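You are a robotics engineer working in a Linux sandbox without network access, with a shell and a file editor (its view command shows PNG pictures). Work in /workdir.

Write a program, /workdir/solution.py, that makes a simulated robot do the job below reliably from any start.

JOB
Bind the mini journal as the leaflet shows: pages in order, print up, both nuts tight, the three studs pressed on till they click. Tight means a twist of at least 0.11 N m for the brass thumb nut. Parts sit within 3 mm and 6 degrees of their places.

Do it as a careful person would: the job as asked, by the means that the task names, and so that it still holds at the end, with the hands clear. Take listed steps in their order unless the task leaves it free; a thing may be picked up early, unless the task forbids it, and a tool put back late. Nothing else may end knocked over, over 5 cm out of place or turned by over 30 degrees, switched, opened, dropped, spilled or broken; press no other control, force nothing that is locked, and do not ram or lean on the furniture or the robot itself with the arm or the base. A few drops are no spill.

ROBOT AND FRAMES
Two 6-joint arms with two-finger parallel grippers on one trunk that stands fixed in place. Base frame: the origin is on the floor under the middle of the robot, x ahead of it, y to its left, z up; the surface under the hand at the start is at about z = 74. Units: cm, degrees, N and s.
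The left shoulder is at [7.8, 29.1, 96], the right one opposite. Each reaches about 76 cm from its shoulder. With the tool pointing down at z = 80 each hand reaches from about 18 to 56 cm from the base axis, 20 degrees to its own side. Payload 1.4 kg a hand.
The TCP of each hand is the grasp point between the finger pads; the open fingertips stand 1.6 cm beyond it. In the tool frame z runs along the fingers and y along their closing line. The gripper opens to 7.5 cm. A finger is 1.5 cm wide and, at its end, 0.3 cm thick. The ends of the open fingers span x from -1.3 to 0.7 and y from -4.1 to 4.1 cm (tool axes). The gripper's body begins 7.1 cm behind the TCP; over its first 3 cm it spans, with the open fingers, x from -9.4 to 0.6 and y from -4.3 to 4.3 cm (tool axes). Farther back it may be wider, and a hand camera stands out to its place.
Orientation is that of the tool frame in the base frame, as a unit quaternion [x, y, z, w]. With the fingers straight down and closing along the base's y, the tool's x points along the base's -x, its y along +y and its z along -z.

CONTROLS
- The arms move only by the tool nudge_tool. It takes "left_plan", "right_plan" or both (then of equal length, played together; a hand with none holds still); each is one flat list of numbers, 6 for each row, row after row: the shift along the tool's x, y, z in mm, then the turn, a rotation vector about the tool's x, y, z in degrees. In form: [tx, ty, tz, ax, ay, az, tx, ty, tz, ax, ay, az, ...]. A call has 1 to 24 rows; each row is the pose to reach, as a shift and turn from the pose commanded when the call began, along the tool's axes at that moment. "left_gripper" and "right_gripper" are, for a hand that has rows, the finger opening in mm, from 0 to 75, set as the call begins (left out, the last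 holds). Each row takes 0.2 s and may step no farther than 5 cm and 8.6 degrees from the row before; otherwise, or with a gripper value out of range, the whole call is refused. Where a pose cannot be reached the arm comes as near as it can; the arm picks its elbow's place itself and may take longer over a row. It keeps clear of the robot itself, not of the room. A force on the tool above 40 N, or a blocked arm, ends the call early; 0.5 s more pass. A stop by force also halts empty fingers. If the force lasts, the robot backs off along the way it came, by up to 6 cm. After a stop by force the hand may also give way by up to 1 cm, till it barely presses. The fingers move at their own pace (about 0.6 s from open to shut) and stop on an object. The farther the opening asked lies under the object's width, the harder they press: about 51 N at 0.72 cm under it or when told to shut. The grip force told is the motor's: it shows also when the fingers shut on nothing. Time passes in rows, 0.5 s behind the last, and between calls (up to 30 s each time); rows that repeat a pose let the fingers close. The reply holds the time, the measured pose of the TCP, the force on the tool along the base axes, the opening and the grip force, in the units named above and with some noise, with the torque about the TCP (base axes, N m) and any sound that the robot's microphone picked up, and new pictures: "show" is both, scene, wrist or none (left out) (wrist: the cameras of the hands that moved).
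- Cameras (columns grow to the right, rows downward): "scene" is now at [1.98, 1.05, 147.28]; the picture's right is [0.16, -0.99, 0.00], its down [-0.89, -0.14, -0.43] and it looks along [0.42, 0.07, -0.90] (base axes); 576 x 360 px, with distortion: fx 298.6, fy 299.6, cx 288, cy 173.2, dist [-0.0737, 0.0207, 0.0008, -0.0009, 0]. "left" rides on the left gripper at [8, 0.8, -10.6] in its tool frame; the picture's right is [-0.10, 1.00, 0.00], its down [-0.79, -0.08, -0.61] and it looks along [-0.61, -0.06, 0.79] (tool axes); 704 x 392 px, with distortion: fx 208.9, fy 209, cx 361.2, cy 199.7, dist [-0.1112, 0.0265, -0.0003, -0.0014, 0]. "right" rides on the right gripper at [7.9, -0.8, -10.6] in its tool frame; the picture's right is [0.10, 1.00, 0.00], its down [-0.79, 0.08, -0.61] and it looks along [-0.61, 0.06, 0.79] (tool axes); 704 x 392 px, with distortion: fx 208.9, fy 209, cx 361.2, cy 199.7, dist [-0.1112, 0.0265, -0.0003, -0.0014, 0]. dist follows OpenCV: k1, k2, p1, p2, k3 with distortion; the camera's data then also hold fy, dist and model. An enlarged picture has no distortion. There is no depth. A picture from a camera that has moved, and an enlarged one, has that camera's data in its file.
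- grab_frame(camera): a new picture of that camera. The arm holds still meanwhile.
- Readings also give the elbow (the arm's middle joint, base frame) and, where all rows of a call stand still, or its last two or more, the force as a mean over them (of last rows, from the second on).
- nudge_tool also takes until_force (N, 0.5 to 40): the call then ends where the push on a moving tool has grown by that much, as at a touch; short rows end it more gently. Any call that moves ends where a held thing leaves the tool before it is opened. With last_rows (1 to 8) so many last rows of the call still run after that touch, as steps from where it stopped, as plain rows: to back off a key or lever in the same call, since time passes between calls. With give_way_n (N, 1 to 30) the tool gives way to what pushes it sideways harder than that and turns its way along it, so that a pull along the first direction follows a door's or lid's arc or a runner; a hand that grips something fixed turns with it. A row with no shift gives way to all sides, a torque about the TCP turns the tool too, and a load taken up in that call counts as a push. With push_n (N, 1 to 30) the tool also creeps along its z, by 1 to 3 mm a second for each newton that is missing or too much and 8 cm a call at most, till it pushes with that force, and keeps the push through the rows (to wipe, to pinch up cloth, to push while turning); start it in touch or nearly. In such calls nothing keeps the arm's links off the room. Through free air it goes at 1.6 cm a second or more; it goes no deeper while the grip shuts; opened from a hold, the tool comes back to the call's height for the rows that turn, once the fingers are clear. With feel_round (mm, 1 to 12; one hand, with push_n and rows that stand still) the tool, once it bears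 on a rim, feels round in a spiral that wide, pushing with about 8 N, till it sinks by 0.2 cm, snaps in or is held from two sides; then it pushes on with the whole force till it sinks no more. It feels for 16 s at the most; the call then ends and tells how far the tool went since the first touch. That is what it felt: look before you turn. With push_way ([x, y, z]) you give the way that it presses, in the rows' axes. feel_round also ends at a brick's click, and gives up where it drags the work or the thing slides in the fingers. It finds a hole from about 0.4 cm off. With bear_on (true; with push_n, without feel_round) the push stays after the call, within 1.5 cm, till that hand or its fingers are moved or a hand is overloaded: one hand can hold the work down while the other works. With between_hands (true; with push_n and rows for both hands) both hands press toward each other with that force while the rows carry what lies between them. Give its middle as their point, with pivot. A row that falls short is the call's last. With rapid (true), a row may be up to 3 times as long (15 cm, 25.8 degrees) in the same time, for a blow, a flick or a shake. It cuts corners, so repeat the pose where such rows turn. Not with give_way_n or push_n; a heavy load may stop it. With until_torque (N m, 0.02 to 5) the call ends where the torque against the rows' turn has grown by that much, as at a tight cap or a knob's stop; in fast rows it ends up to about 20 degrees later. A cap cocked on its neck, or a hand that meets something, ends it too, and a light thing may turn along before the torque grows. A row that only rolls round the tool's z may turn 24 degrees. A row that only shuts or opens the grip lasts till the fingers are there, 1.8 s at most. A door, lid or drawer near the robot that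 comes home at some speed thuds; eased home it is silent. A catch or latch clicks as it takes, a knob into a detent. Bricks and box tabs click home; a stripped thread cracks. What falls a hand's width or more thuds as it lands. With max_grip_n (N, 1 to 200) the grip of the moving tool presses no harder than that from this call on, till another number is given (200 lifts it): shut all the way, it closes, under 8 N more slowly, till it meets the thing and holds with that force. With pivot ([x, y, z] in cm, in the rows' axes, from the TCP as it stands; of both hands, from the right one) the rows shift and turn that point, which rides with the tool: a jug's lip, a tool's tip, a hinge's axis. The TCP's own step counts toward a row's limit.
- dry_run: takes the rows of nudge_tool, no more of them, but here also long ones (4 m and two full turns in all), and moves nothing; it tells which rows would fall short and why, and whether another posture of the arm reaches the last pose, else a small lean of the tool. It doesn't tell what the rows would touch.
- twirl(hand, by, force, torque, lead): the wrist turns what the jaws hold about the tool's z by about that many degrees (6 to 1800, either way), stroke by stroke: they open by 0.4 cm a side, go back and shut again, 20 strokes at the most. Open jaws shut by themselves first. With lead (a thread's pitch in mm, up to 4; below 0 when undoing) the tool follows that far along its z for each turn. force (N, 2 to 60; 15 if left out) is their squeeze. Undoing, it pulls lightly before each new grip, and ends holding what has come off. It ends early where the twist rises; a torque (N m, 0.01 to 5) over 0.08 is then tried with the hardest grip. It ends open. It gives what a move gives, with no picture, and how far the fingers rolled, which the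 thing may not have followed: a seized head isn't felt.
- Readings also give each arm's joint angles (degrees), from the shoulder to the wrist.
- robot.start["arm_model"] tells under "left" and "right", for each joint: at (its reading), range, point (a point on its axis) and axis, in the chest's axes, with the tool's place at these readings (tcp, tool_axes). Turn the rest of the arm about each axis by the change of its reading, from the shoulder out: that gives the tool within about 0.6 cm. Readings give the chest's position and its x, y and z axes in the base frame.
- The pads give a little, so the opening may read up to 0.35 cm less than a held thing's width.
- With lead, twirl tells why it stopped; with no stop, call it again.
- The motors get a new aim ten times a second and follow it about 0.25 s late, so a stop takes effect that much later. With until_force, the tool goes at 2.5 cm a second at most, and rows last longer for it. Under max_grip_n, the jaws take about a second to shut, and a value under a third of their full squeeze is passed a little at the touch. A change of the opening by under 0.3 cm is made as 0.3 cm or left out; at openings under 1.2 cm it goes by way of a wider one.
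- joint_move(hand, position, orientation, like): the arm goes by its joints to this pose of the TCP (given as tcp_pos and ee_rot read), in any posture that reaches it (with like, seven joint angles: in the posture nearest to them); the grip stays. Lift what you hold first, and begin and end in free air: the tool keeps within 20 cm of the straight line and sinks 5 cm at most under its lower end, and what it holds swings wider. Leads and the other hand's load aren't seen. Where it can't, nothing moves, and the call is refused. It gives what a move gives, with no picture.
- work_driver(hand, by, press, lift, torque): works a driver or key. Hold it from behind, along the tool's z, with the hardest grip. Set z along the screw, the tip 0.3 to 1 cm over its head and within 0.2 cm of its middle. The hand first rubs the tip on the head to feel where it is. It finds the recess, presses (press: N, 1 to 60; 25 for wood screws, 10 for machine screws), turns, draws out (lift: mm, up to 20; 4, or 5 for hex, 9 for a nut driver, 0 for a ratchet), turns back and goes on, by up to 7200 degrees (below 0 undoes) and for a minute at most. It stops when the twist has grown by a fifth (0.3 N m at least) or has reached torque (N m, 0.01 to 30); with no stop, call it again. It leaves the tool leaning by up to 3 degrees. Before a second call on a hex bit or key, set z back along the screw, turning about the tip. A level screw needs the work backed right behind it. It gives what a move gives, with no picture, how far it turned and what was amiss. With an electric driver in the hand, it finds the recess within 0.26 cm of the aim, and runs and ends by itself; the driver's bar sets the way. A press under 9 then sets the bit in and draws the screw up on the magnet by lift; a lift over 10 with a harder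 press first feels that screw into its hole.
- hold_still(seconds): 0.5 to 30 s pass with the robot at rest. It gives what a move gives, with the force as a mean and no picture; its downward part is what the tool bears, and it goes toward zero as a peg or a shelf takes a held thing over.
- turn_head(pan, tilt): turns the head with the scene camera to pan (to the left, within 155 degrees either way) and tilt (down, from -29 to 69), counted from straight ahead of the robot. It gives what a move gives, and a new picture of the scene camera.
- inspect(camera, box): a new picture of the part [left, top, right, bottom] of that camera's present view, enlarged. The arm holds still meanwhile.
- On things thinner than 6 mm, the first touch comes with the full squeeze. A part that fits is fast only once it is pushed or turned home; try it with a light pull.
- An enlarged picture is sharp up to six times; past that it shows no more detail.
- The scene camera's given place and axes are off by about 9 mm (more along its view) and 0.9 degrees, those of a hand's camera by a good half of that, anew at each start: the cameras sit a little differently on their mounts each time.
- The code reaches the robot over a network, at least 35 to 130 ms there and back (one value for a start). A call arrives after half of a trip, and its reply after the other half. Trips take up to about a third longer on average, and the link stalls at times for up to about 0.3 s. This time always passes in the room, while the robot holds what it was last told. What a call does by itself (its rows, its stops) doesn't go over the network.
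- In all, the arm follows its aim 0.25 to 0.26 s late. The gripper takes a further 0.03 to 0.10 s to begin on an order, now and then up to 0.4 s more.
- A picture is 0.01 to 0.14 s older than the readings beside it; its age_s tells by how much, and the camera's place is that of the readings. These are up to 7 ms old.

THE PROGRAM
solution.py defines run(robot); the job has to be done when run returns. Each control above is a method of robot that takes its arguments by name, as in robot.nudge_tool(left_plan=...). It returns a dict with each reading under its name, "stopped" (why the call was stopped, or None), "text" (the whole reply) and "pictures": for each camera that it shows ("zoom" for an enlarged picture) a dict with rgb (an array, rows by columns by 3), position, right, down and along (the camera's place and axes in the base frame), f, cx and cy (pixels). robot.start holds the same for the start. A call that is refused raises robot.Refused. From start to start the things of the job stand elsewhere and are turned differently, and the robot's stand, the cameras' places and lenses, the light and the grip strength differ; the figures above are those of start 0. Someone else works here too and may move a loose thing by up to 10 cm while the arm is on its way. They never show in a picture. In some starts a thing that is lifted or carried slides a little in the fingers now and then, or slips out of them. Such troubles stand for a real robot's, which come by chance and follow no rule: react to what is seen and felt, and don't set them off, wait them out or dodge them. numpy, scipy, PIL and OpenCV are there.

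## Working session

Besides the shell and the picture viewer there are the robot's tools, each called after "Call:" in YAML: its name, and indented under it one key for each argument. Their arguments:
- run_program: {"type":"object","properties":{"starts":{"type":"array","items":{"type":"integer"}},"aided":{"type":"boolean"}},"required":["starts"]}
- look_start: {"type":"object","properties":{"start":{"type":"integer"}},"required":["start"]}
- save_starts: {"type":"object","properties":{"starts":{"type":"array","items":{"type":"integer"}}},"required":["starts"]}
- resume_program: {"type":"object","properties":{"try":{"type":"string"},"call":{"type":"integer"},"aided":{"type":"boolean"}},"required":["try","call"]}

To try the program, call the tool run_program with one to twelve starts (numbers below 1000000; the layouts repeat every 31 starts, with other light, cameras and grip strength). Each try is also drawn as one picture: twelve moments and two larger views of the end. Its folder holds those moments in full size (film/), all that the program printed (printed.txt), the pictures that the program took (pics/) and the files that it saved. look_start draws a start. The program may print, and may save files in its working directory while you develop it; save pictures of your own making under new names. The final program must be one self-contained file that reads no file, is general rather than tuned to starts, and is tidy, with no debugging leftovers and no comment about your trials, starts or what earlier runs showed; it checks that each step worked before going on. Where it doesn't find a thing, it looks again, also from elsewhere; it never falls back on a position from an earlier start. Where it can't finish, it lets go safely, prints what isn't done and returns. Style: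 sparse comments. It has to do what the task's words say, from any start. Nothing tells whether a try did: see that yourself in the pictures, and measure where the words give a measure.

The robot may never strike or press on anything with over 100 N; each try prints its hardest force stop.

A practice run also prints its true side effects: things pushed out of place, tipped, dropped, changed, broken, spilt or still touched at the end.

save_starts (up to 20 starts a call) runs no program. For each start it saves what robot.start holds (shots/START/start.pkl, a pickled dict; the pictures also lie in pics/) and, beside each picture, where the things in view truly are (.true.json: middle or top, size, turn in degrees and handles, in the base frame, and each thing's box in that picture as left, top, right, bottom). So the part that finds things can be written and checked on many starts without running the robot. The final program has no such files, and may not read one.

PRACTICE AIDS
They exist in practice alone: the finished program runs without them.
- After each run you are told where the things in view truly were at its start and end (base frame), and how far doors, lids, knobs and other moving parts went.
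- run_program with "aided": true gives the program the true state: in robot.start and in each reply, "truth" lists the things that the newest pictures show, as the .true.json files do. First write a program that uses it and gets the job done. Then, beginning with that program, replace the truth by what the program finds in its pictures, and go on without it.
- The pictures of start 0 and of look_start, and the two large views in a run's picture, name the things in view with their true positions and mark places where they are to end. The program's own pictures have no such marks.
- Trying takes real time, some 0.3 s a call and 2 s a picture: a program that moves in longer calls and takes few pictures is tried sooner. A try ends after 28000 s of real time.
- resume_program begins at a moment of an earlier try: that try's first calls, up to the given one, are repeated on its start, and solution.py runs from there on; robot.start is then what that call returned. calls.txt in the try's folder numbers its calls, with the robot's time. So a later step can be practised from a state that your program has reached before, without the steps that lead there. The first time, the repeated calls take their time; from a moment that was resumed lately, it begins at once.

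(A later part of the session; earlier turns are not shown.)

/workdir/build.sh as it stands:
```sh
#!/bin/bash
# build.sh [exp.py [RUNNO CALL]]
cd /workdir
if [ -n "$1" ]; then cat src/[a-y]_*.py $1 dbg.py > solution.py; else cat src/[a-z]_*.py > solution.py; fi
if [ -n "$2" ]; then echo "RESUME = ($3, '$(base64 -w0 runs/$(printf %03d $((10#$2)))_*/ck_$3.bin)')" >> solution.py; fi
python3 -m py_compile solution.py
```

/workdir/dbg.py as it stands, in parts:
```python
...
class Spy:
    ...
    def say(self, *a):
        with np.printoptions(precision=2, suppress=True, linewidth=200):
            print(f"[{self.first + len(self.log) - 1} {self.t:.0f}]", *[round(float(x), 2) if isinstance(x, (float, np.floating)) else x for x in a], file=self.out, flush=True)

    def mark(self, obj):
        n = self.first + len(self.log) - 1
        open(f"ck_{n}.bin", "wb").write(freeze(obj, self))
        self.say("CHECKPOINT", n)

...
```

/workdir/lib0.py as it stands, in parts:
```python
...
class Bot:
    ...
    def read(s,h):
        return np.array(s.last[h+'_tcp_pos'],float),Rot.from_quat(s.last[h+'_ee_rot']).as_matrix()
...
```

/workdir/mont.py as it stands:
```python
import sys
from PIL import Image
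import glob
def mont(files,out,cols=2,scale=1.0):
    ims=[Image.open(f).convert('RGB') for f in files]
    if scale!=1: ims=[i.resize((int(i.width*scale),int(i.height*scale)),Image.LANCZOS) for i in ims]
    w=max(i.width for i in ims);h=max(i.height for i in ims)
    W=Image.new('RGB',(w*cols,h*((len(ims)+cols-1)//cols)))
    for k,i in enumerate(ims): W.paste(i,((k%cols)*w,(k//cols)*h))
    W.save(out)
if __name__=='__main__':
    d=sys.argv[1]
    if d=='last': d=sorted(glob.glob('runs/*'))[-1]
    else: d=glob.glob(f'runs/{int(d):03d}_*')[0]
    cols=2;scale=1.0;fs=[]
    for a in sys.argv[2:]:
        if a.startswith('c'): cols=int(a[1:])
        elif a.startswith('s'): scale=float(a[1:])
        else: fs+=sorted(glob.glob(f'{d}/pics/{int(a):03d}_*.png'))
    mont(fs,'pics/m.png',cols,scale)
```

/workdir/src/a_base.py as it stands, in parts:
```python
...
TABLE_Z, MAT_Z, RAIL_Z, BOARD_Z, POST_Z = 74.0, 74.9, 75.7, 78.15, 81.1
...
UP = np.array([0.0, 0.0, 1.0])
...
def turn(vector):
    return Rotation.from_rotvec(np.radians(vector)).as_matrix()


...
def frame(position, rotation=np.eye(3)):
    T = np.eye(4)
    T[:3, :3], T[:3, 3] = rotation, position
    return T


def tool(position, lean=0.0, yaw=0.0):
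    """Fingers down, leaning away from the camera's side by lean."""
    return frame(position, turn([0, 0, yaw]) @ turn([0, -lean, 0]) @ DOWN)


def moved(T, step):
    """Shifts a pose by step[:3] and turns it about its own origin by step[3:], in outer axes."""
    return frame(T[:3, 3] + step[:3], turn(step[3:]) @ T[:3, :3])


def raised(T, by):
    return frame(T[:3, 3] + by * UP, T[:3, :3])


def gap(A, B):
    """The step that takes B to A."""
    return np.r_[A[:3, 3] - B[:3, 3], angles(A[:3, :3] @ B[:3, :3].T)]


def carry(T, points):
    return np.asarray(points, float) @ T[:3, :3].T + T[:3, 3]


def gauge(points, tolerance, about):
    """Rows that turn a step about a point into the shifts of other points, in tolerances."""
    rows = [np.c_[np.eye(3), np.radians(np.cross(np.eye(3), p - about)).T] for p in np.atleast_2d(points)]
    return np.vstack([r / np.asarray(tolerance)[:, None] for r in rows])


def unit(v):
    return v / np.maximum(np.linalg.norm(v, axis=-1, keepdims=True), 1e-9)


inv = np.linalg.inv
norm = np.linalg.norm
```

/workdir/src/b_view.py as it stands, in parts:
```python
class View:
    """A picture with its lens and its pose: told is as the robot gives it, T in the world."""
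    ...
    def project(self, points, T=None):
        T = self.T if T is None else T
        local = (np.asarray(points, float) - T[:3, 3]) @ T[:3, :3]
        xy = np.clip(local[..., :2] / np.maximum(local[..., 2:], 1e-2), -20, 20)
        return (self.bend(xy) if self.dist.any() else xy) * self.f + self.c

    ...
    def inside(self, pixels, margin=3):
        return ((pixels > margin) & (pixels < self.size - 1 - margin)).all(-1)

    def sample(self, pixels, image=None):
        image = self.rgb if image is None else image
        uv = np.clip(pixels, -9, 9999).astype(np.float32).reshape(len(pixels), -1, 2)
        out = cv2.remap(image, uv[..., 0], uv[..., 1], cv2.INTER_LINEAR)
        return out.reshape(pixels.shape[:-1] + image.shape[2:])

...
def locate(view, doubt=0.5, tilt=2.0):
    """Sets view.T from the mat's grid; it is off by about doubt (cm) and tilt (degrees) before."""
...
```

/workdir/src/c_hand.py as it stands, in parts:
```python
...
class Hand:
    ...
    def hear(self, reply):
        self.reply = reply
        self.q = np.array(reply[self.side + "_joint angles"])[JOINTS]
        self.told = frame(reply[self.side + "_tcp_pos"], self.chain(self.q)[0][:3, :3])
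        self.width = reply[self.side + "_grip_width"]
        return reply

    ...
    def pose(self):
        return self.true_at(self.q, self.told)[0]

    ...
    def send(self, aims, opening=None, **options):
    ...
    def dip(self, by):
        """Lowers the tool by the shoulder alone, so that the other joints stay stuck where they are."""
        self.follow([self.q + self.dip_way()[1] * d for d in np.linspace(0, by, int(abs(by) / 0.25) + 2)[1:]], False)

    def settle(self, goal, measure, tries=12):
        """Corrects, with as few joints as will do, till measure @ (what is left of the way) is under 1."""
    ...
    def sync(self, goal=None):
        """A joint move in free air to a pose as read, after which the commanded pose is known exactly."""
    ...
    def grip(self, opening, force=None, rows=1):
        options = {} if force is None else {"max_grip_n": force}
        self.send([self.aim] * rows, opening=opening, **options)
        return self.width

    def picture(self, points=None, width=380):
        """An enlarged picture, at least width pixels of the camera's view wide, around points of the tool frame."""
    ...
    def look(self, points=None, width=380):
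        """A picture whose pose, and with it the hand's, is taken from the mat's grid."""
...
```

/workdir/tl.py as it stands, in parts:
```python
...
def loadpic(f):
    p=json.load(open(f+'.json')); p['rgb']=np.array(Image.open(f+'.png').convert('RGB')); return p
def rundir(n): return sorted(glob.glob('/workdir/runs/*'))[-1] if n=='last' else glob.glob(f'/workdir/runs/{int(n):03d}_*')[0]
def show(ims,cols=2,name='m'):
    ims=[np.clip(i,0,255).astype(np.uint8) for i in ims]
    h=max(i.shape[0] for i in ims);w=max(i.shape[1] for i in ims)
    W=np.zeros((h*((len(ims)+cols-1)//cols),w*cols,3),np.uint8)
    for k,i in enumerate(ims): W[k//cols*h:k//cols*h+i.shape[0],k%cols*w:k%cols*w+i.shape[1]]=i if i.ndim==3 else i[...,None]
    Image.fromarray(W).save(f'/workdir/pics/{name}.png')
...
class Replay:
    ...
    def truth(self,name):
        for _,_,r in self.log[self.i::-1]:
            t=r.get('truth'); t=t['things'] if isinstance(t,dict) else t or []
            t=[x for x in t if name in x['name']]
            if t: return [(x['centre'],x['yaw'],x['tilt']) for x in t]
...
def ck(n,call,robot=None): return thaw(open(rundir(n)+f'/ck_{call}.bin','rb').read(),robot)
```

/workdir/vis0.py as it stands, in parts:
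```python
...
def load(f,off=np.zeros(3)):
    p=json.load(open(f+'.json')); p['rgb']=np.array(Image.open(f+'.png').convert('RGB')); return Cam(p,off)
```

```bash
cd /workdir && cat runs/026*/dbg.txt; ls runs/026*/pics | grep png | tr '\n' ' '; tail -3 runs/026*/calls.txt; head -3 runs/026*/calls.txt
```

```text
[262 315] sync True
[269 322] pick [-0.04 -0.04  0.16  0.05 -0.07  0.05] True 1.72 [ 0.01 -0.03 -0.   -0.01  0.06 -1.37] depth 0.36 [0.63 0.93 0.29 0.86 0.88 0.31]
[276 338] sync True
[282 345] pick [ 0.1   0.03 -0.01 -0.01 -0.19  0.32] True 1.74 [-0.01 -0.12  0.02 -0.   -0.1  -0.36] depth 0.28 [0.67 0.57 1.   0.43 0.94 1.  ]
[284 348] slip [ 0.01 -0.   -0.03  0.07 -0.24 -0.  ]
[284 348] hover [ 4.68 -3.88 -0.47  4.68 -3.86  0.43 -3.75 -0.17] 76.8 121
[286 350] slip [ 0.01 -0.   -0.02  0.05 -0.06  0.04]
[286 350] hover [-0.21 -0.06  0.08 -0.21 -0.09 -0.07  0.31 -0.08] 78.6 116
[288 352] dip [-0.12  0.08 -0.21 -0.12  0.04 -0.36] slip [-0.05  0.01  0.16 -0.01  1.03 -0.31] [-0.2, -0.1, 0.5]
[293 357] laid [0.13 0.01 0.09 0.32 1.14 0.65] [0.83 0.83 0.   1.   0.81 0.5 ] [([42.6, 10.3, 80.0], -90.0, 0)]
[309 370] 68 [([58.7, 1.0, 74.8], -92.0, 90), ([54.7, 7.5, 75.6], -84.0, 0)] [([30.1, 14.9, 75.3], 119.0, 0), ([32.9, 3.7, 75.3], -95.0, 0)]
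[312 374] 80 [([58.7, 1.0, 74.8], -92.0, 90), ([54.7, 7.5, 75.6], -84.0, 0)] [([30.1, 14.9, 75.3], 119.0, 0), ([32.9, 3.7, 75.3], -95.0, 0)]
[315 378] 35 [([58.7, 1.0, 74.8], -92.0, 90), ([54.7, 7.5, 75.6], -84.0, 0)] [([30.1, 14.9, 75.3], 119.0, 0), ([32.9, 3.7, 75.3], -95.0, 0)]
[318 382] 13 [([58.7, 1.0, 74.8], -92.0, 90), ([54.7, 7.5, 75.6], -84.0, 0)] [([30.1, 14.9, 75.3], 119.0, 0), ([32.9, 3.7, 75.3], -95.0, 0)]
[319 384] CHECKPOINT 319
296_zoom.png 301_zoom.png 303_zoom.png 306_zoom.png 308_zoom.png 316_zoom.png 318_zoom.png 320_zoom.png 322_zoom.png 324_zoom.png 327_zoom.png 329_zoom.png 332_zoom.png 335_zoom.png 336_zoom.png 338_zoom.png 339_zoom.png 341_zoom.png 342_zoom.png 344_zoom.png 345_zoom.png 347_zoom.png 348_zoom.png 351_zoom.png 352_zoom.png 354_zoom.png 355_zoom.png 357_zoom.png 358_zoom.png 317 381.9 s inspect
318 382.0 s inspect
319 384.1 s nudge_tool
1 1.2 s joint_move
2 2.2 s joint_move
3 2.3 s inspect
```

```bash
cd /workdir && python3 mont.py 26 335 336 339 342 345 347 c2 && cp pics/m.png pics/m1.png && python3 mont.py 26 348 352 354 355 357 358 c2
```

```text
(no output)
```

View /workdir/pics/m1.png

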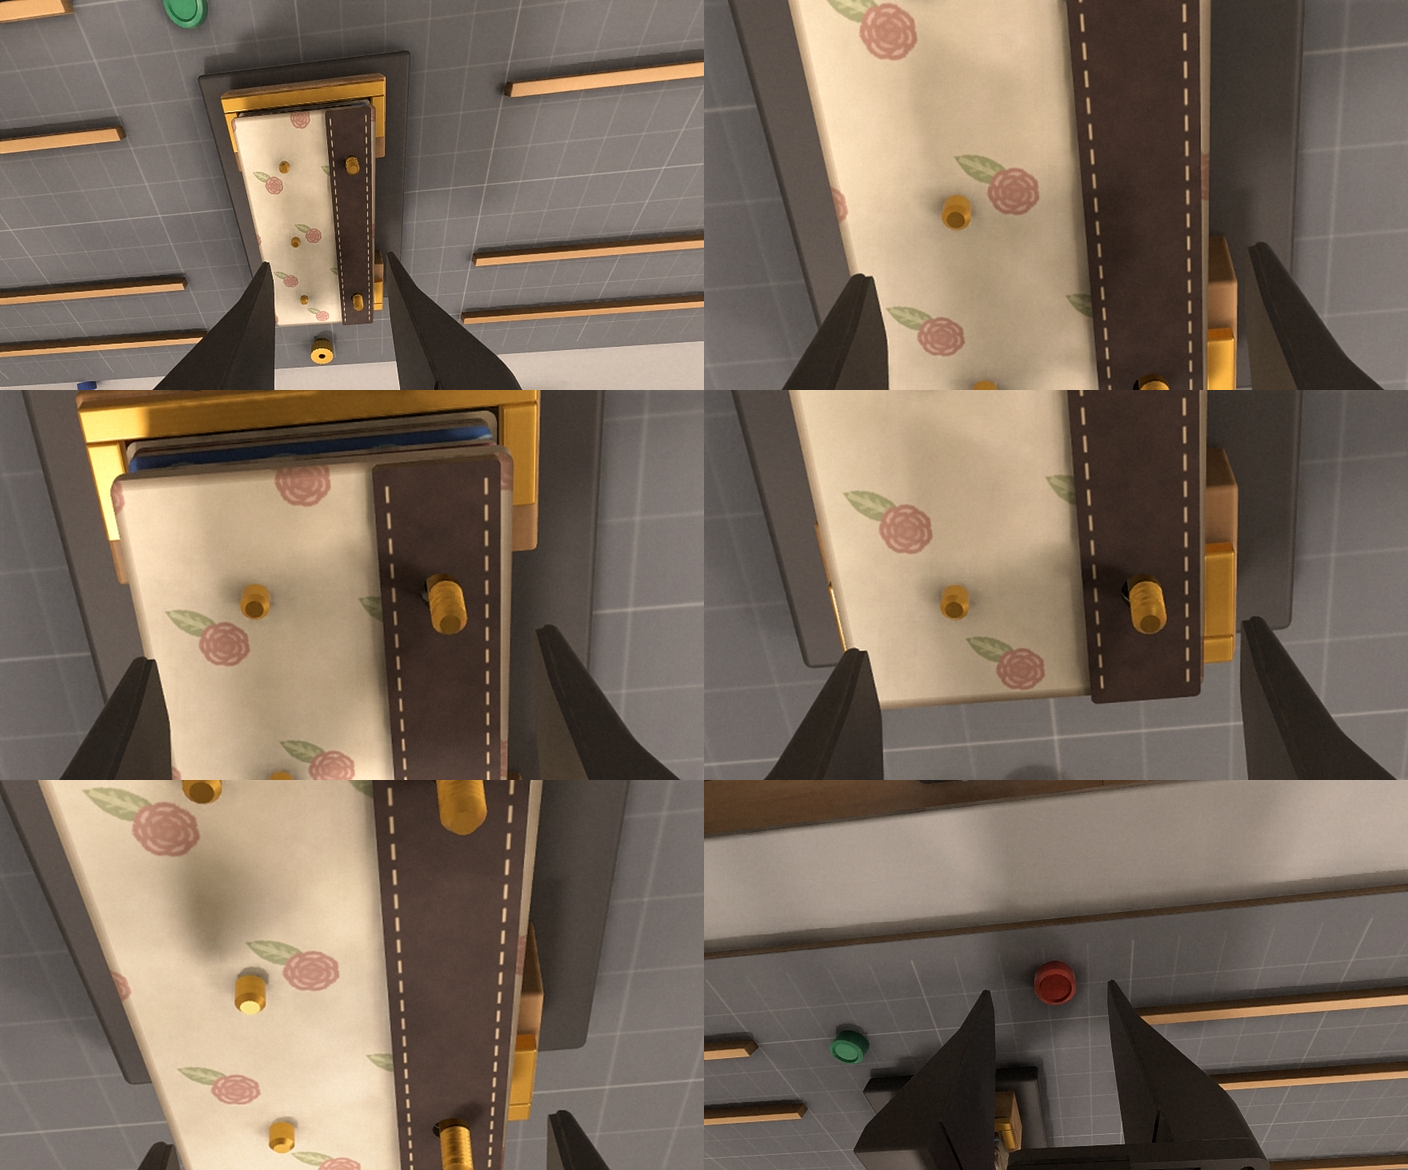

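View /workdir/pics/m.png

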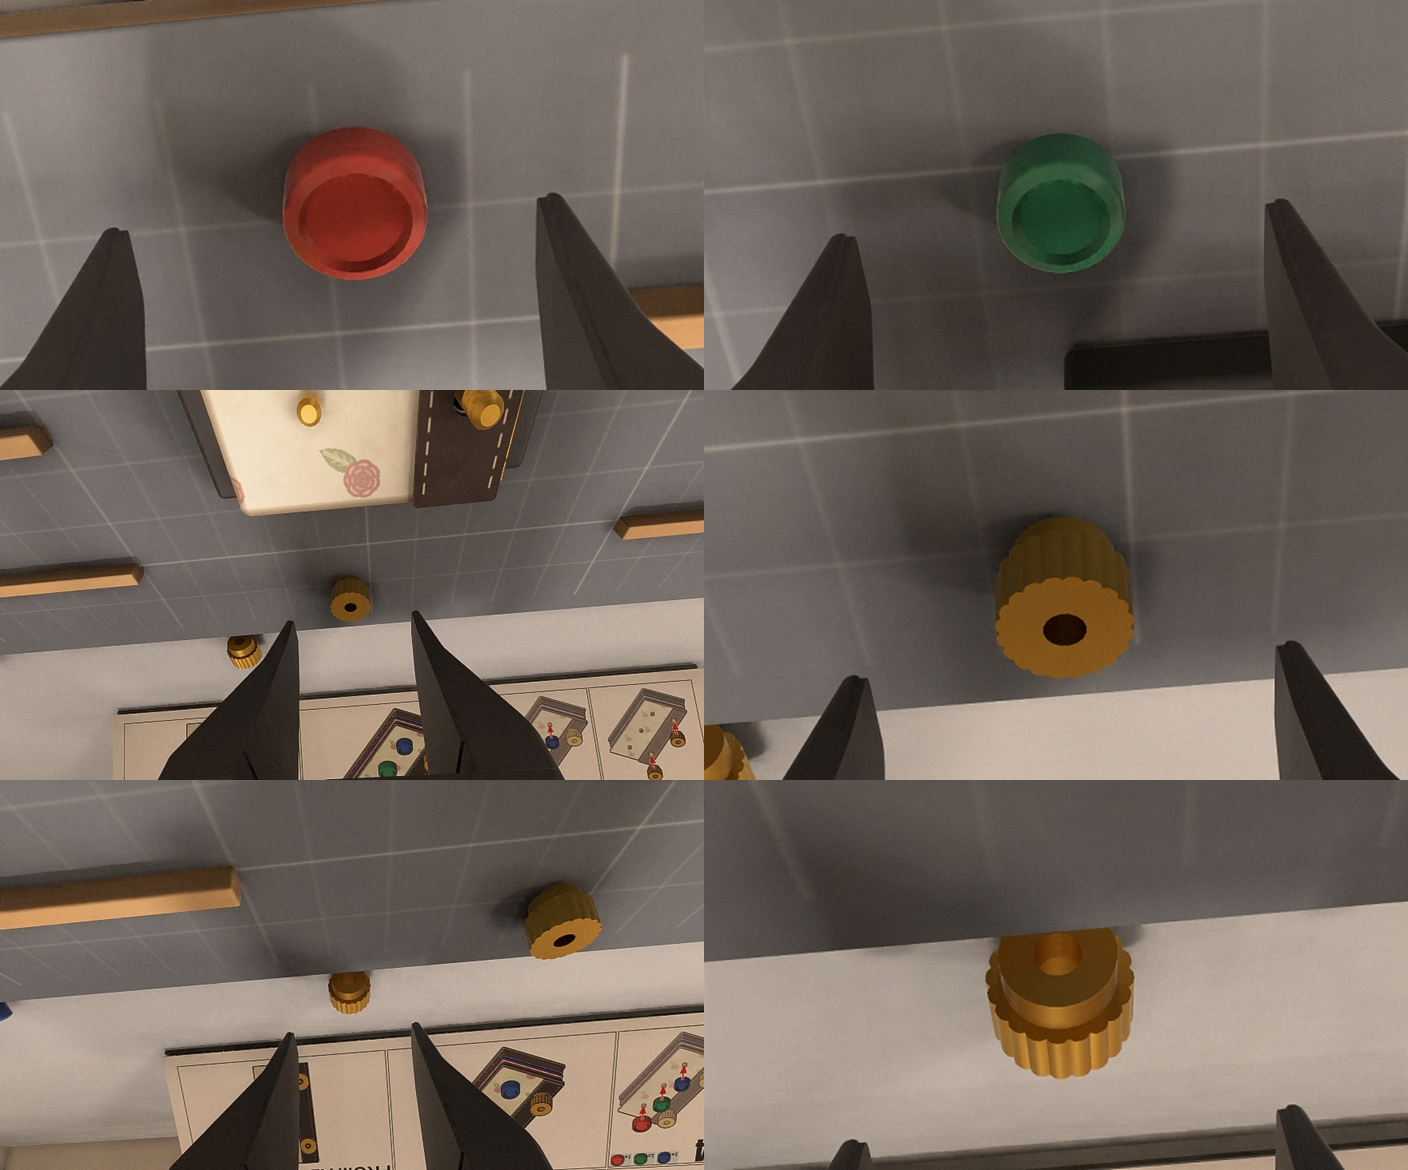

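```bash
cd /workdir && cat > src/e_rounds.py <<'E'


def hue_likeness(rgb, grey, hue):
    """How well pixels match a strong hue, from 0 to 1, whatever their brightness."""
    c = rgb / grey
    c, hue = (c - c.mean(-1, keepdims=True)) / (c.sum(-1, keepdims=True) + 0.15), hue - 1 / 3
    share = c @ hue / (hue @ hue)
    off = norm(c - share[..., None] * hue, axis=-1) / norm(hue) / np.maximum(share, 0.3)
    return np.clip(share / 0.35 - 0.9, 0, 1) * np.exp(-(off / 0.36) ** 4)


def edges_near(view, uv, out, span, like=None):
    """The edges within span pixels of uv along out, where like falls if it is given, and their weights."""
    k = np.arange(-2 * span - 6, 2 * span + 7) / 2
    beside = np.array([[-1.0], [0], [1.0]]) * (out[:, ::-1] * [1, -1])[:, None, None]
    profile = view.sample(uv[:, None, None] + k[:, None, None] * out[:, None, None] + beside).mean(2)
    rise = norm(profile[:, 8:-4] - profile[:, 4:-8], axis=2) / view.grey.mean()
    score = np.sqrt(rise) * np.exp(-0.5 * (k[6:-6] / span) ** 2)
    if like is None:
        score *= 0.5 * (rise > 0.06)
    else:
        likes = like(profile)
        score *= likes[:, :-12] * (1.02 - likes[:, 12:])
    score = score[:, 1:-1] * (rise[:, 1:-1] >= rise[:, :-2]) * (rise[:, 1:-1] > rise[:, 2:])
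    rows, i = np.arange(len(uv)), score.argmax(1)
    before, peak, after = rise[rows, i], rise[rows, i + 1], rise[rows, i + 2]
    offset = k[i + 7] + 0.25 * (before - after) / np.minimum(before - 2 * peak + after, -1e-9)
    weight = np.minimum(score[rows, i] / 0.25, 1) * (score[rows, i] > 0.04) * view.inside(uv, span + 4)
    return uv + (offset * (weight > 0))[:, None] * out, weight


def circle(radius, z, count=40):
    a = np.arange(count) * 2 * np.pi / count
    return np.c_[radius * np.cos(a), radius * np.sin(a), np.full(count, z)]


class Round:
    """A nut, stud, post or peg. Its frame lies in its middle, z along its axis toward its top.

    shape lists the rings (radius, z) that make its outline, lines the rings that show on its ends.
    """

    def __init__(self, name, hue, shape, lines=()):
        self.name, self.hue, self.lines = name, np.array(hue), lines
        self.shell = np.vstack([circle(*ring) for ring in shape])
        self.radius, self.height = self.shell[:, 0].max(), np.ptp(self.shell[:, 2])
        self.T = None

    def like(self, view, rgb=None):
        return hue_likeness(view.rgb if rgb is None else rgb, view.grey, self.hue)

    def outline(self, view, T, count=60):
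        uv = view.project(carry(T, self.shell))
        hull = cv2.convexHull(uv.astype(np.float32), returnPoints=False)[:, 0]
        hull = np.r_[hull, hull[0]]
        run = np.r_[0, np.cumsum(norm(np.diff(uv[hull], axis=0), axis=1))]
        at = (np.arange(count) + 0.5) / count * run[-1]
        side = np.diff(uv[hull], axis=0)[np.searchsorted(run, at) - 1]
        return np.stack([np.interp(at, run, c) for c in self.shell[hull].T], 1), unit(side[:, ::-1] * [1, -1])

    def marks(self, view, T, reach):
        span = int(np.clip(reach * view.f[0] / norm(T[:3, 3] - view.T[:3, 3]), 2, 25))
        points, out = self.outline(view, T)
        found = [(points, out, *edges_near(view, view.project(carry(T, points)), out, span, lambda c: self.like(view, c)))]
        eye = unit(carry(inv(T), view.T[:3, 3]))
        for radius, z in self.lines:
            if eye[2] * np.sign(z) > 0.25 and reach < 0.15:
                points = circle(radius, z, int(16 + 20 * radius))
                uv = view.project(carry(T, points))
                out = unit((np.roll(uv, 1, 0) - np.roll(uv, -1, 0))[:, ::-1] * [1, -1])
                found.append((points, out, *edges_near(view, uv, out, max(span // 2, 2))))
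        return found

    def fit(self, views, prior, sigma, start=None):
        """Its pose from its outline, and the share of the outline that bears it out."""
        T = prior if start is None else start
        for reach, noise in ((0.35, 2.5), (0.2, 1.2), (0.12, 0.7), (0.08, 0.6)):
            marks = [self.marks(view, T, reach) for view in views]
            sets = [[np.concatenate(a) for a in zip(*found)] for found in marks]

            def misses(step, view, points, out, found, _):
                return ((view.project(carry(moved(T, step), points)) - found) * out).sum(1)

            def errors(step):
                e = np.concatenate([misses(step, view, *s) for view, s in zip(views, sets)]) / noise
                weight = np.concatenate([s[3] for s in sets])
                return np.r_[0.7 * weight * np.sign(e) * np.sqrt(np.log1p(e * e)), gap(moved(T, step), prior) / sigma]

            step = least_squares(errors, np.zeros(6), method="lm", max_nfev=150).x
            good = [(np.abs(misses(step, view, *found[0])) < 1.5) & (found[0][3] > 0) for view, found in zip(views, marks)]
            T = moved(T, step)
        self.debug = sets
        return T, np.mean(good)


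BRASS = (0.52, 0.37, 0.11)


def nut():
    return Round("nut", BRASS, [(0.72, -0.7), (0.88, -0.25), (0.88, 0.7)], [(0.88, 0.7), (0.27, 0.7), (0.72, -0.7), (0.27, -0.7)])


def stud(name, radius, hue):
    return Round(name, hue, [(radius - 0.05, -0.45), (radius, -0.4), (radius, 0.33), (radius - 0.12, 0.45)], [(radius - 0.22, 0.45)])


def peg():
    return Round("peg", BRASS, [(0.22, -0.2), (0.22, 0.1), (0.15, 0.2)], [(0.15, 0.2)])


def post():
    return Round("post", BRASS, [(0.25, -0.5), (0.25, 0.35), (0.15, 0.5)])
E
cat > t16.py <<'E'
exec(open('tl.py').read())
exec(open('e5.py').read())
d=rundir(26)
def view(n): return View(loadpic(f'{d}/pics/{n:03d}_zoom'))
L,R,o=ck(26,319)
log=pickle.load(open(d+'/log.pkl','rb'))
def located(a,b):
    va,vb=view(a),view(b)
    i=[k for k,l in enumerate(log) if 'pictures' in l[2] and 'zoom' in l[2]['pictures'] and np.allclose(l[2]['pictures']['zoom']['position'],va.told[:3,3])][0]
    while 'left_joint angles' not in log[i][2]: i-=1
    L.hear(log[i][2]); L.told=va.told@inv(L.told_mount); va.T=L.pose@L.mount; locate(va); vb.T,vb.grey=va.T,va.grey
    return va,vb
V=[located(a,a+1) for a in (335,338,341,344,347,351,354,357)]
pickle.dump([[v.__dict__ for v in p] for p in V],open('v26.pkl','wb'))
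for k,px in ((4,(355,220)),(4,(355,145)),(5,(355,220)),(6,(320,240)),(6,(355,160)),(7,(355,270)),(0,(252,212)),(1,(445,215))):
    v=V[k][1]; c=v.rgb[px[1]-2:px[1]+3,px[0]-2:px[0]+3].mean((0,1)); print(c,v.grey,c/v.grey/(c/v.grey).sum())
c=V[0][0].rgb[385,87]; c=c/V[0][0].grey; print(c/c.sum())
c=V[0][0].rgb[70,640]; c=c/V[0][0].grey; print('wood',c/c.sum())
E
python3 t16.py
```

```text
[121.16  37.12  25.76] [105.82  98.9   94.54] [0.64 0.21 0.15]
[107.68  40.68  31.76] [105.82  98.9   94.54] [0.58 0.23 0.19]
[28.28 62.36 38.04] [114.12 106.6  101.99] [0.21 0.49 0.31]
[124.52  81.48  25.36] [107.98 100.46  96.26] [0.52 0.36 0.12]
[69.48 49.36 15.36] [107.98 100.46  96.26] [0.5  0.38 0.12]
[183.   128.68  49.76] [93.06 85.66 80.43] [0.48 0.37 0.15]
[131.4   85.92  25.24] [126.2  117.96 113.22] [0.52 0.37 0.11]
[137.88  90.2   27.36] [128.95 120.47 115.71] [0.52 0.36 0.12]
[0.23 0.29 0.48]
wood [0.42 0.34 0.25]
```

```bash
cd /workdir && cat >> tl.py <<'E'
def asview(d):
    v=View.__new__(View); v.__dict__.update(d); return v
def crop(v,T,r,size=300,draw=None):
    c=v.project(T[:3,3]); R=r*v.f[0]/norm(T[:3,3]-v.T[:3,3]); s=size/2/R
    M=np.array([[s,0,size/2-s*c[0]],[0,s,size/2-s*c[1]]]); im=cv2.warpAffine(v.rgb,M,(size,size),flags=cv2.INTER_CUBIC)
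    for pts,col in draw or []:
        for p in pts@M[:,:2].T+M[:,2]:
            if np.abs(p).max()<2000: cv2.circle(im,(int(p[0]*16),int(p[1]*16)),14,col,-1,cv2.LINE_AA,4)
    return im
def draw_round(v,r,T,size=300,zoom=1.7):
    f=r.marks(v,T,0.08)
    return crop(v,T,zoom*max(r.radius,r.height/2),size,[(v.project(carry(T,a[0])),(0,255,255)) for a in f]+[(a[2][a[3]>0],(255,0,255)) for a in f])
E
cat > t17.py <<'E'
exec(open('tl.py').read())
V=[[asview(d) for d in p] for p in pickle.load(open('v26.pkl','rb'))]
o=np.array([42.5,8.5,0]); ims=[]
def go(r,views,p,R=np.eye(3),sig=[.3,.3,.3,1,1,1]):
    T0=frame(p,R); T,s=r.fit(views,T0,np.array(sig)); print(r.name,T[:3,3],T[:3,2],round(s,2))
    for v in views[:2]: ims.append(draw_round(v,r,T,280))
    return T
go(stud('red',.95,(.61,.22,.17)),[V[4][1]],[30.1,14.9,75.35]-o)
go(stud('green',.85,(.21,.49,.30)),[V[5][1],V[4][0]][:1],[32.9,3.7,75.35]-o)
go(nut(),[V[6][1],V[7][0]],[54.7,7.5,75.6]-o)
go(nut(),[V[7][1],V[6][0]],[58.7,1,74.8]-o,turn([0,80,0]),[.3,.3,.3,15,15,15])
go(peg(),[V[0][1],V[3][1],V[0][0],V[3][0]],[0,-1,80.1])
go(peg(),[V[1][1],V[0][0],V[3][0]],[-3.5,-1,80.1])
go(peg(),[V[2][1],V[0][0],V[3][0]],[3.5,-1,80.1])
go(post(),[V[1][1],V[0][0],V[3][0]],[-3.6,1.9,80.6])
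go(post(),[V[2][1],V[0][0],V[3][0]],[3.6,1.9,80.6])
show(ims,4)
E
python3 t17.py
```

```text
red [-12.43   6.42  75.42] [-0. -0.  1.] 0.93
green [-9.66 -4.76 75.49] [0. 0. 1.] 0.67
nut [12.21 -0.97 75.61] [-0.02  0.    1.  ] 0.88
nut [16.24 -7.5  74.85] [ 1.   -0.03  0.04] 0.72
peg [-0.   -1.02 80.09] [ 0.02 -0.01  1.  ] 0.96
peg [-3.6  -0.97 80.08] [ 0.01 -0.01  1.  ] 0.99
peg [ 3.61 -1.08 80.07] [ 0.01 -0.    1.  ] 1.0
post [-3.54  1.92 80.6 ] [0.   0.01 1.  ] 0.91
post [ 3.67  1.89 80.62] [-0. -0.  1.] 0.91
```

View /workdir/pics/m.png

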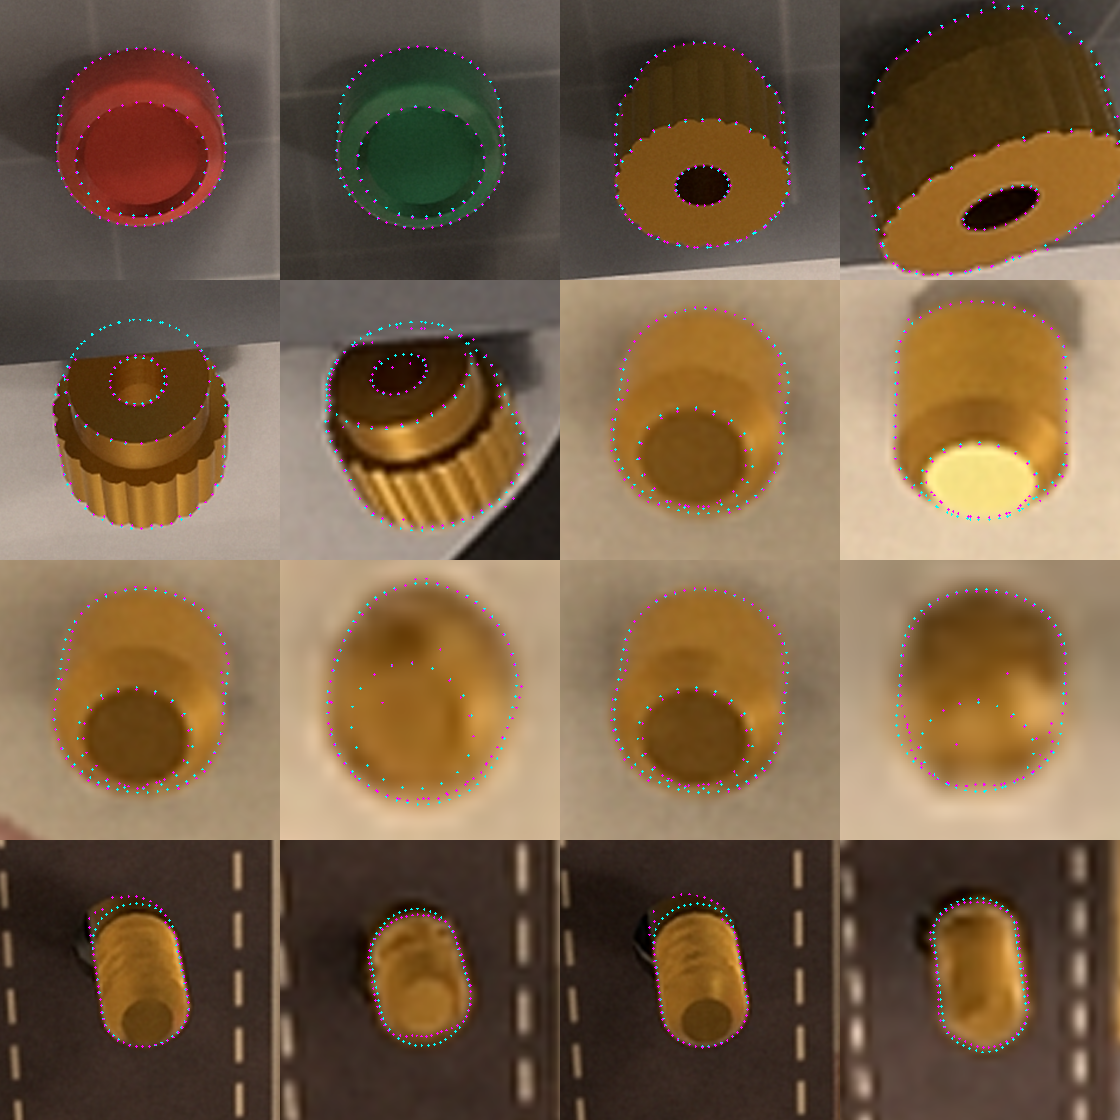

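```bash
cd /workdir && sed -i 's/\[(0.72, -0.7), (0.88, -0.25), (0.88, 0.7)\], \[(0.88, 0.7), (0.27, 0.7), (0.72, -0.7), (0.27, -0.7)\]/[(0.68, -0.7), (0.88, -0.2), (0.88, 0.7)], [(0.88, 0.7), (0.26, 0.7), (0.68, -0.7), (0.26, -0.7)]/' src/e_rounds.py && cat > e6.py <<'E'
REACH = 1.76


def pinch(lean, yaw, low):
    """Tool pose about a part's middle, the fingers' lowest corner at low."""
    G = tool([0, 0, 0], lean, yaw)
    end = carry(G, [0, 0, REACH])
    return frame([-end[0], -end[1], low - carry(G, [[0.6, 0, REACH], [-0.6, 0, REACH]])[:, 2].min()], G[:3, :3])


def see(h, part, T, sigma):
    p = carry(inv(h.pose), [T[:3, 3]])
    v = h.look(p)
    z = h.picture(p, 120)
    z.grey = v.grey
    return part.fit([z], T, np.array(sigma))


def brief(h):
    r = h.reply
    extra = [l for l in r["text"].split("\n") if not l.startswith(("left_", "right_", "chest", "head", "time", "left joints", "right joints"))]
    return r[h.side + "_contact_force"], r[h.side + "_moment"], r[h.side + "_grip_width"], r[h.side + "_finger_force"], extra


def take(h, part, p, lean, yaw, low, force):
    G = pinch(lean, yaw, low)
    T = frame(p)
    h.go(raised(T @ G, 10))
    h.sync()
    h.go(raised(T @ G, 2.5), opening=3.6)
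    T, s = see(h, part, T, [0.3, 0.3, 0.02, 0.1, 0.1, 0.1])
    T = frame(T[:3, 3])
    h.go(T @ G, pace=1.0)
    see(h, part, T, [0.3, 0.3, 0.02, 0.1, 0.1, 0.1])
    ok = h.settle(T @ G, np.diag(1 / np.array([0.15, 0.12, 0.12, 1.5, 1.5, 4])))
    w = h.grip(0, force)
    T2, s = see(h, part, T, [0.3, 0.3, 0.05, 2, 2, 0.1])
    say("pick", ok, w, gap(T2, T), s)
    return inv(h.pose) @ frame(T2[:3, 3])


def hover(h, part, hold, goal):
    h.go(raised(h.pose, goal[2, 3] + 2.5 - (h.pose @ hold)[2, 3]), raised(goal, 1.5) @ inv(hold))
    for k in range(6):
        T, s = see(h, part, h.pose @ hold, [0.1, 0.1, 0.1, 2, 2, 0.1])
        say("hover", gap(T, goal), "slip", gap(T, h.pose @ hold), s, h.q[2])
        hold = inv(h.pose) @ T
        M = np.vstack([gauge(carry(goal, [0, 0, -part.height / 2]), [0.07, 0.07, 0.15], (goal @ inv(hold))[:3, 3]), np.diag([0, 0, 0, 1 / 1.5, 1 / 1.5, 0.1])[3:]])
        if k == 0:
            h.go(goal @ inv(hold), pace=0.7)
        elif norm(M @ gap(goal @ inv(hold), h.pose)) < 1.2:
            break
        else:
            h.settle(goal @ inv(hold), M, 4)
    return hold


def again(robot, state):
    L, R, o = state
    h, part = L, nut()
    hold = take(h, part, [12.2, -0.97, 75.6], 20, 0, -0.15, 20)
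    goal = frame([-3.54, 1.92, POST_Z + 0.2 + 0.7])
    hold = hover(h, part, hold, goal)
    mark((L, R, o, hold))
    down = (h.aim[:3, :3].T @ -UP).tolist()
    h.send([h.aim] * 6, push_n=6, push_way=down)
    say("push", brief(h))
    T, s = see(h, part, h.pose @ hold, [0.1, 0.1, 0.2, 4, 4, 0.1])
    say("at", gap(T, goal), "slip", gap(T, h.pose @ hold), s, robot.truth("nut"))
    h.send([h.aim] * 6, push_n=8, push_way=down, feel_round=3)
    say("feel", brief(h))
    T, s = see(h, part, h.pose @ hold, [0.1, 0.1, 0.2, 4, 4, 0.1])
    say("at", gap(T, goal), "slip", gap(T, h.pose @ hold), s, robot.truth("nut"))
    pivot = (h.aim @ hold)[:3, 3]
    h.send([frame(pivot) @ frame([0, 0, 0], turn([0, 0, -a])) @ frame(-pivot) @ h.aim for a in range(6, 61, 6)], push_n=5, push_way=down)
    say("turn", brief(h))
    T, s = see(h, part, h.pose @ hold, [0.1, 0.1, 0.2, 4, 4, 0.1])
    say("at", gap(T, goal), "slip", gap(T, h.pose @ hold), s, robot.truth("nut"))
    h.grip(2.8)
    h.go(raised(h.pose, 3))
    T, s = see(h, part, T, [0.2, 0.2, 0.2, 4, 4, 0.1])
    say("let go", gap(T, goal), s, robot.truth("nut"))
    mark((L, R, o, T))
E
./build.sh e6.py 26 319
```

```text
(no output)
```

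Call:
resume_program:
  try: "026_start17"
  call: 319
  aided: true

```text
start 17: the program ran to its end; ended at 433 s after 36 calls; force stops 0; side effects: none; picture: runs/027_start17/film.png
truly, at the start (base frame, cm): red page middle [35.0, 31.5, 75.8], turned -90.0 degrees; yellow page middle [50.0, -5.4, 75.8], turned -90.0 degrees; blue page middle [50.0, 40.5, 75.8], turned -90.0 degrees; brown page middle [35.0, -14.5, 75.8], turned -90.0 degrees; pink page middle [50.0, 22.5, 75.8], turned -90.0 degrees; green page middle [35.0, 40.6, 75.8], turned -90.0 degrees; orange page middle [35.0, -5.5, 75.8], turned -90.0 degrees; purple page middle [50.0, 31.6, 75.8], turned -90.0 degrees; teal page middle [35.0, 22.5, 75.8], turned -90.0 degrees; rose-printed cover middle [50.0, -14.5, 76.0], turned -90.0 degrees; dark spine strip middle [50.0, -23.0, 75.8], turned -90.0 degrees; red cover stud middle [30.1, 14.9, 75.3], turned 119.0 degrees; green cover stud middle [32.9, 3.7, 75.3], turned -95.0 degrees; brass thumb nut middle [58.7, 1.0, 74.8], turned -92.0 degrees; brass thumb nut middle [54.7, 7.5, 75.6], turned -84.0 degrees; journal back board middle [42.5, 8.5, 79.5], turned -90.0 degrees
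truly, at the end (base frame, cm): red page middle [42.5, 8.4, 78.2], turned -90.0 degrees; yellow page middle [42.5, 8.5, 78.4], turned -90.0 degrees; blue page middle [42.5, 8.5, 78.5], turned -90.0 degrees; brown page middle [42.5, 8.6, 78.7], turned -90.0 degrees; pink page middle [42.6, 8.5, 79.0], turned -90.0 degrees; green page middle [42.5, 8.6, 79.1], turned -90.0 degrees; orange page middle [42.5, 8.5, 79.3], turned -90.0 degrees; purple page middle [42.6, 8.5, 79.4], turned -89.0 degrees; teal page middle [42.6, 8.5, 79.6], turned -89.0 degrees; rose-printed cover middle [42.4, 8.4, 80.0], turned -90.0 degrees; dark spine strip middle [42.5, 10.3, 80.0], turned -90.0 degrees; red cover stud middle [30.1, 14.9, 75.3], turned 119.0 degrees; green cover stud middle [32.9, 3.7, 75.3], turned -95.0 degrees; brass thumb nut middle [58.7, 1.0, 74.8], turned -92.0 degrees; brass thumb nut middle [40.0, 10.6, 80.8], turned -129.0 degrees; journal back board middle [42.5, 8.5, 79.5], turned -90.0 degrees
```

```bash
cd /workdir && cat $(ls -d runs/* | tail -1)/dbg.txt; ls $(ls -d runs/* | tail -1)/pics | grep png | tr '\n' ' '
```

```text
[330 394] pick True 1.7 [-0.05  0.07  0.04  0.29  0.    0.  ] 0.67
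[333 397] hover [ 0.13  0.01  1.57  0.14 -0.57 -0.13] slip [-0.01 -0.    0.01  0.15 -0.36 -0.1 ] 0.63 110.4
[336 399] hover [-0.04 -0.18 -0.16 -0.31  0.23  0.17] slip [ 0.02 -0.01 -0.01 -0.04 -0.01  0.13] 0.62 111.9
[339 401] hover [-0.07 -0.07  0.    0.45  0.09 -1.92] slip [ 0.01  0.   -0.01 -0.07  0.03  0.14] 0.6 111.9
[342 403] hover [-0.04  0.05  0.02  0.55  0.12 -1.34] slip [-0.03  0.    0.02  0.11  0.04 -0.1 ] 0.67 111.9
[342 403] CHECKPOINT 342
[343 406] push ([-0.8, 0.2, 3.6], [0.04, 0.02, 0.0], 1.7, 16.4, [])
[345 406] at [ 0.41 -0.22 -0.2  -0.41  7.1  -1.33] slip [-0.02 -0.01 -0.01 -0.38  8.38  0.14] 0.58 [([58.7, 1.0, 74.8], -92.0, 90), ([39.5, 10.2, 81.7], -83.0, 8)]
[346 425] feel ([-2.5, 1.5, 7.6], [0.03, -0.06, -0.01], 1.6, 15.8, ['the left tool went since the first touch: [0.06, -0.02, -0.04]'])
[348 425] at [ 1.16 -0.39 -1.35 -1.46  1.73 -1.34] slip [ 0.01 -0.08 -0.35 -0.12  5.73 -0.22] 0.33 [([58.7, 1.0, 74.8], -92.0, 90), ([40.1, 10.1, 81.0], -71.0, 26)]
[349 429] turn ([-0.9, 0.6, 3.0], [0.04, -0.05, 0.05], 1.6, 16.2, [])
[351 429] at [  1.2   -0.27  -0.85  -4.13   1.46 -60.52] slip [-0.07  0.01  0.15  1.41 -0.03  0.15] 0.28 [([58.7, 1.0, 74.8], -92.0, 90), ([40.2, 10.2, 81.0], -131.0, 28)]
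[355 432] let go [  1.05  -0.04  -0.92  -5.31   1.63 -60.51] 0.12 [([58.7, 1.0, 74.8], -92.0, 90), ([40.0, 10.6, 80.8], -129.0, 0)]
[355 432] CHECKPOINT 355
365_zoom.png 366_zoom.png 368_zoom.png 369_zoom.png 371_zoom.png 372_zoom.png 374_zoom.png 375_zoom.png 377_zoom.png 378_zoom.png 380_zoom.png 381_zoom.png 383_zoom.png 384_zoom.png 386_zoom.png 387_zoom.png 390_zoom.png 391_zoom.png 393_zoom.png 394_zoom.png 397_zoom.png 398_zoom.png 
```

```bash
cd /workdir && python3 mont.py 27 383 384 387 398 c2
```

```text
(no output)
```

View /workdir/pics/m.png

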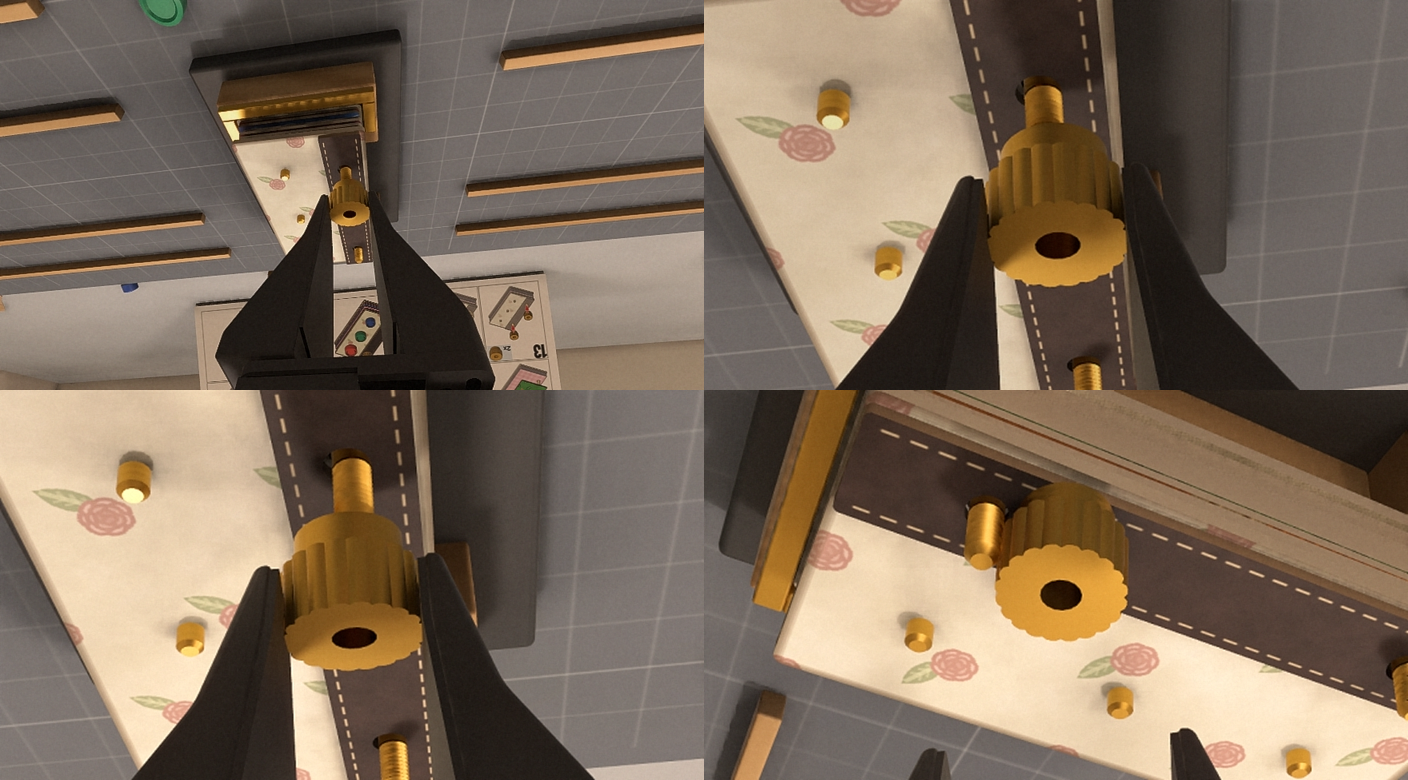

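```bash
cd /workdir && python3 - <<'E'
s=open('e6.py').read()
open('e7.py','w').write(s[:s.index('def again')]+'''def again(robot, state):
    L, R, o, hold = state
    h, part = L, nut()
    goal = frame([-3.54, 1.92, POST_Z + 0.7])
    def report(label):
        say(label, brief(h))
        T, s = see(h, part, h.pose @ hold, [0.1, 0.1, 0.2, 4, 4, 0.1])
        say("   at", gap(T, goal), "slip", gap(T, h.pose @ hold), s, robot.truth("nut")[-1])
        return T
    h.dip(0.45)
    report("dip")
    q = h.q
    for k in range(3):
        h.go(moved(h.pose, np.r_[goal[:2, 3] - (h.pose @ hold)[:2, 3], -0.3, 0, 0, 0]), learn=False)
        T = report("down")
    mark((L, R, o, hold))
    pivot = frame(goal[:3, 3])
    h.go(*[pivot @ frame([0, 0, -0.2], turn([0, 0, -a])) @ inv(pivot) @ h.pose for a in range(5, 61, 5)], learn=False)
    T = report("turn")
    h.grip(2.8)
    h.go(raised(h.pose, 2))
    T, s = see(h, part, T, [0.2, 0.2, 0.2, 4, 4, 0.1])
    say("let go", gap(T, goal), s, robot.truth("nut"))
    mark((L, R, o, T))
''')
E
./build.sh e7.py 27 342; cat > last.sh <<'E'
#!/bin/bash
d=$(ls -d /workdir/runs/* | tail -1); cat $d/dbg.txt | cut -c1-${1:-260}; ls $d/pics | grep png | sed 's/_.*//' | sed -n '1p;$p' | tr '\n' ' '; echo $d
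E
chmod +x last.sh
```

```text
(no output)
```

Call:
resume_program:
  try: "027_start17"
  call: 342
  aided: true

```text
start 17: the program ran to its end; ended at 422 s after 19 calls; force stops 0; side effects: none; picture: runs/028_start17/film.png
truly, at the start (base frame, cm): red page middle [35.0, 31.5, 75.8], turned -90.0 degrees; yellow page middle [50.0, -5.4, 75.8], turned -90.0 degrees; blue page middle [50.0, 40.5, 75.8], turned -90.0 degrees; brown page middle [35.0, -14.5, 75.8], turned -90.0 degrees; pink page middle [50.0, 22.5, 75.8], turned -90.0 degrees; green page middle [35.0, 40.6, 75.8], turned -90.0 degrees; orange page middle [35.0, -5.5, 75.8], turned -90.0 degrees; purple page middle [50.0, 31.6, 75.8], turned -90.0 degrees; teal page middle [35.0, 22.5, 75.8], turned -90.0 degrees; rose-printed cover middle [50.0, -14.5, 76.0], turned -90.0 degrees; dark spine strip middle [50.0, -23.0, 75.8], turned -90.0 degrees; red cover stud middle [30.1, 14.9, 75.3], turned 119.0 degrees; green cover stud middle [32.9, 3.7, 75.3], turned -95.0 degrees; brass thumb nut middle [58.7, 1.0, 74.8], turned -92.0 degrees; brass thumb nut middle [54.7, 7.5, 75.6], turned -84.0 degrees; journal back board middle [42.5, 8.5, 79.5], turned -90.0 degrees
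truly, at the end (base frame, cm): red page middle [42.5, 8.5, 78.2], turned -91.0 degrees; yellow page middle [42.5, 8.6, 78.4], turned -91.0 degrees; blue page middle [42.5, 8.5, 78.5], turned -91.0 degrees; brown page middle [42.5, 8.6, 78.7], turned -91.0 degrees; pink page middle [42.6, 8.6, 79.0], turned -91.0 degrees; green page middle [42.6, 8.7, 79.1], turned -91.0 degrees; orange page middle [42.5, 8.6, 79.3], turned -91.0 degrees; purple page middle [42.6, 8.6, 79.4], turned -90.0 degrees; teal page middle [42.6, 8.5, 79.6], turned -90.0 degrees; rose-printed cover middle [42.5, 8.5, 80.0], turned -91.0 degrees; dark spine strip middle [42.6, 10.4, 80.0], turned -91.0 degrees; red cover stud middle [30.1, 14.9, 75.3], turned 119.0 degrees; green cover stud middle [32.9, 3.7, 75.3], turned -95.0 degrees; blue cover stud middle [58.2, -15.0, 74.8], turned -23.0 degrees; brass thumb nut middle [58.7, 1.0, 74.8], turned -92.0 degrees; brass thumb nut middle [38.9, 10.4, 81.3], turned -143.0 degrees
```

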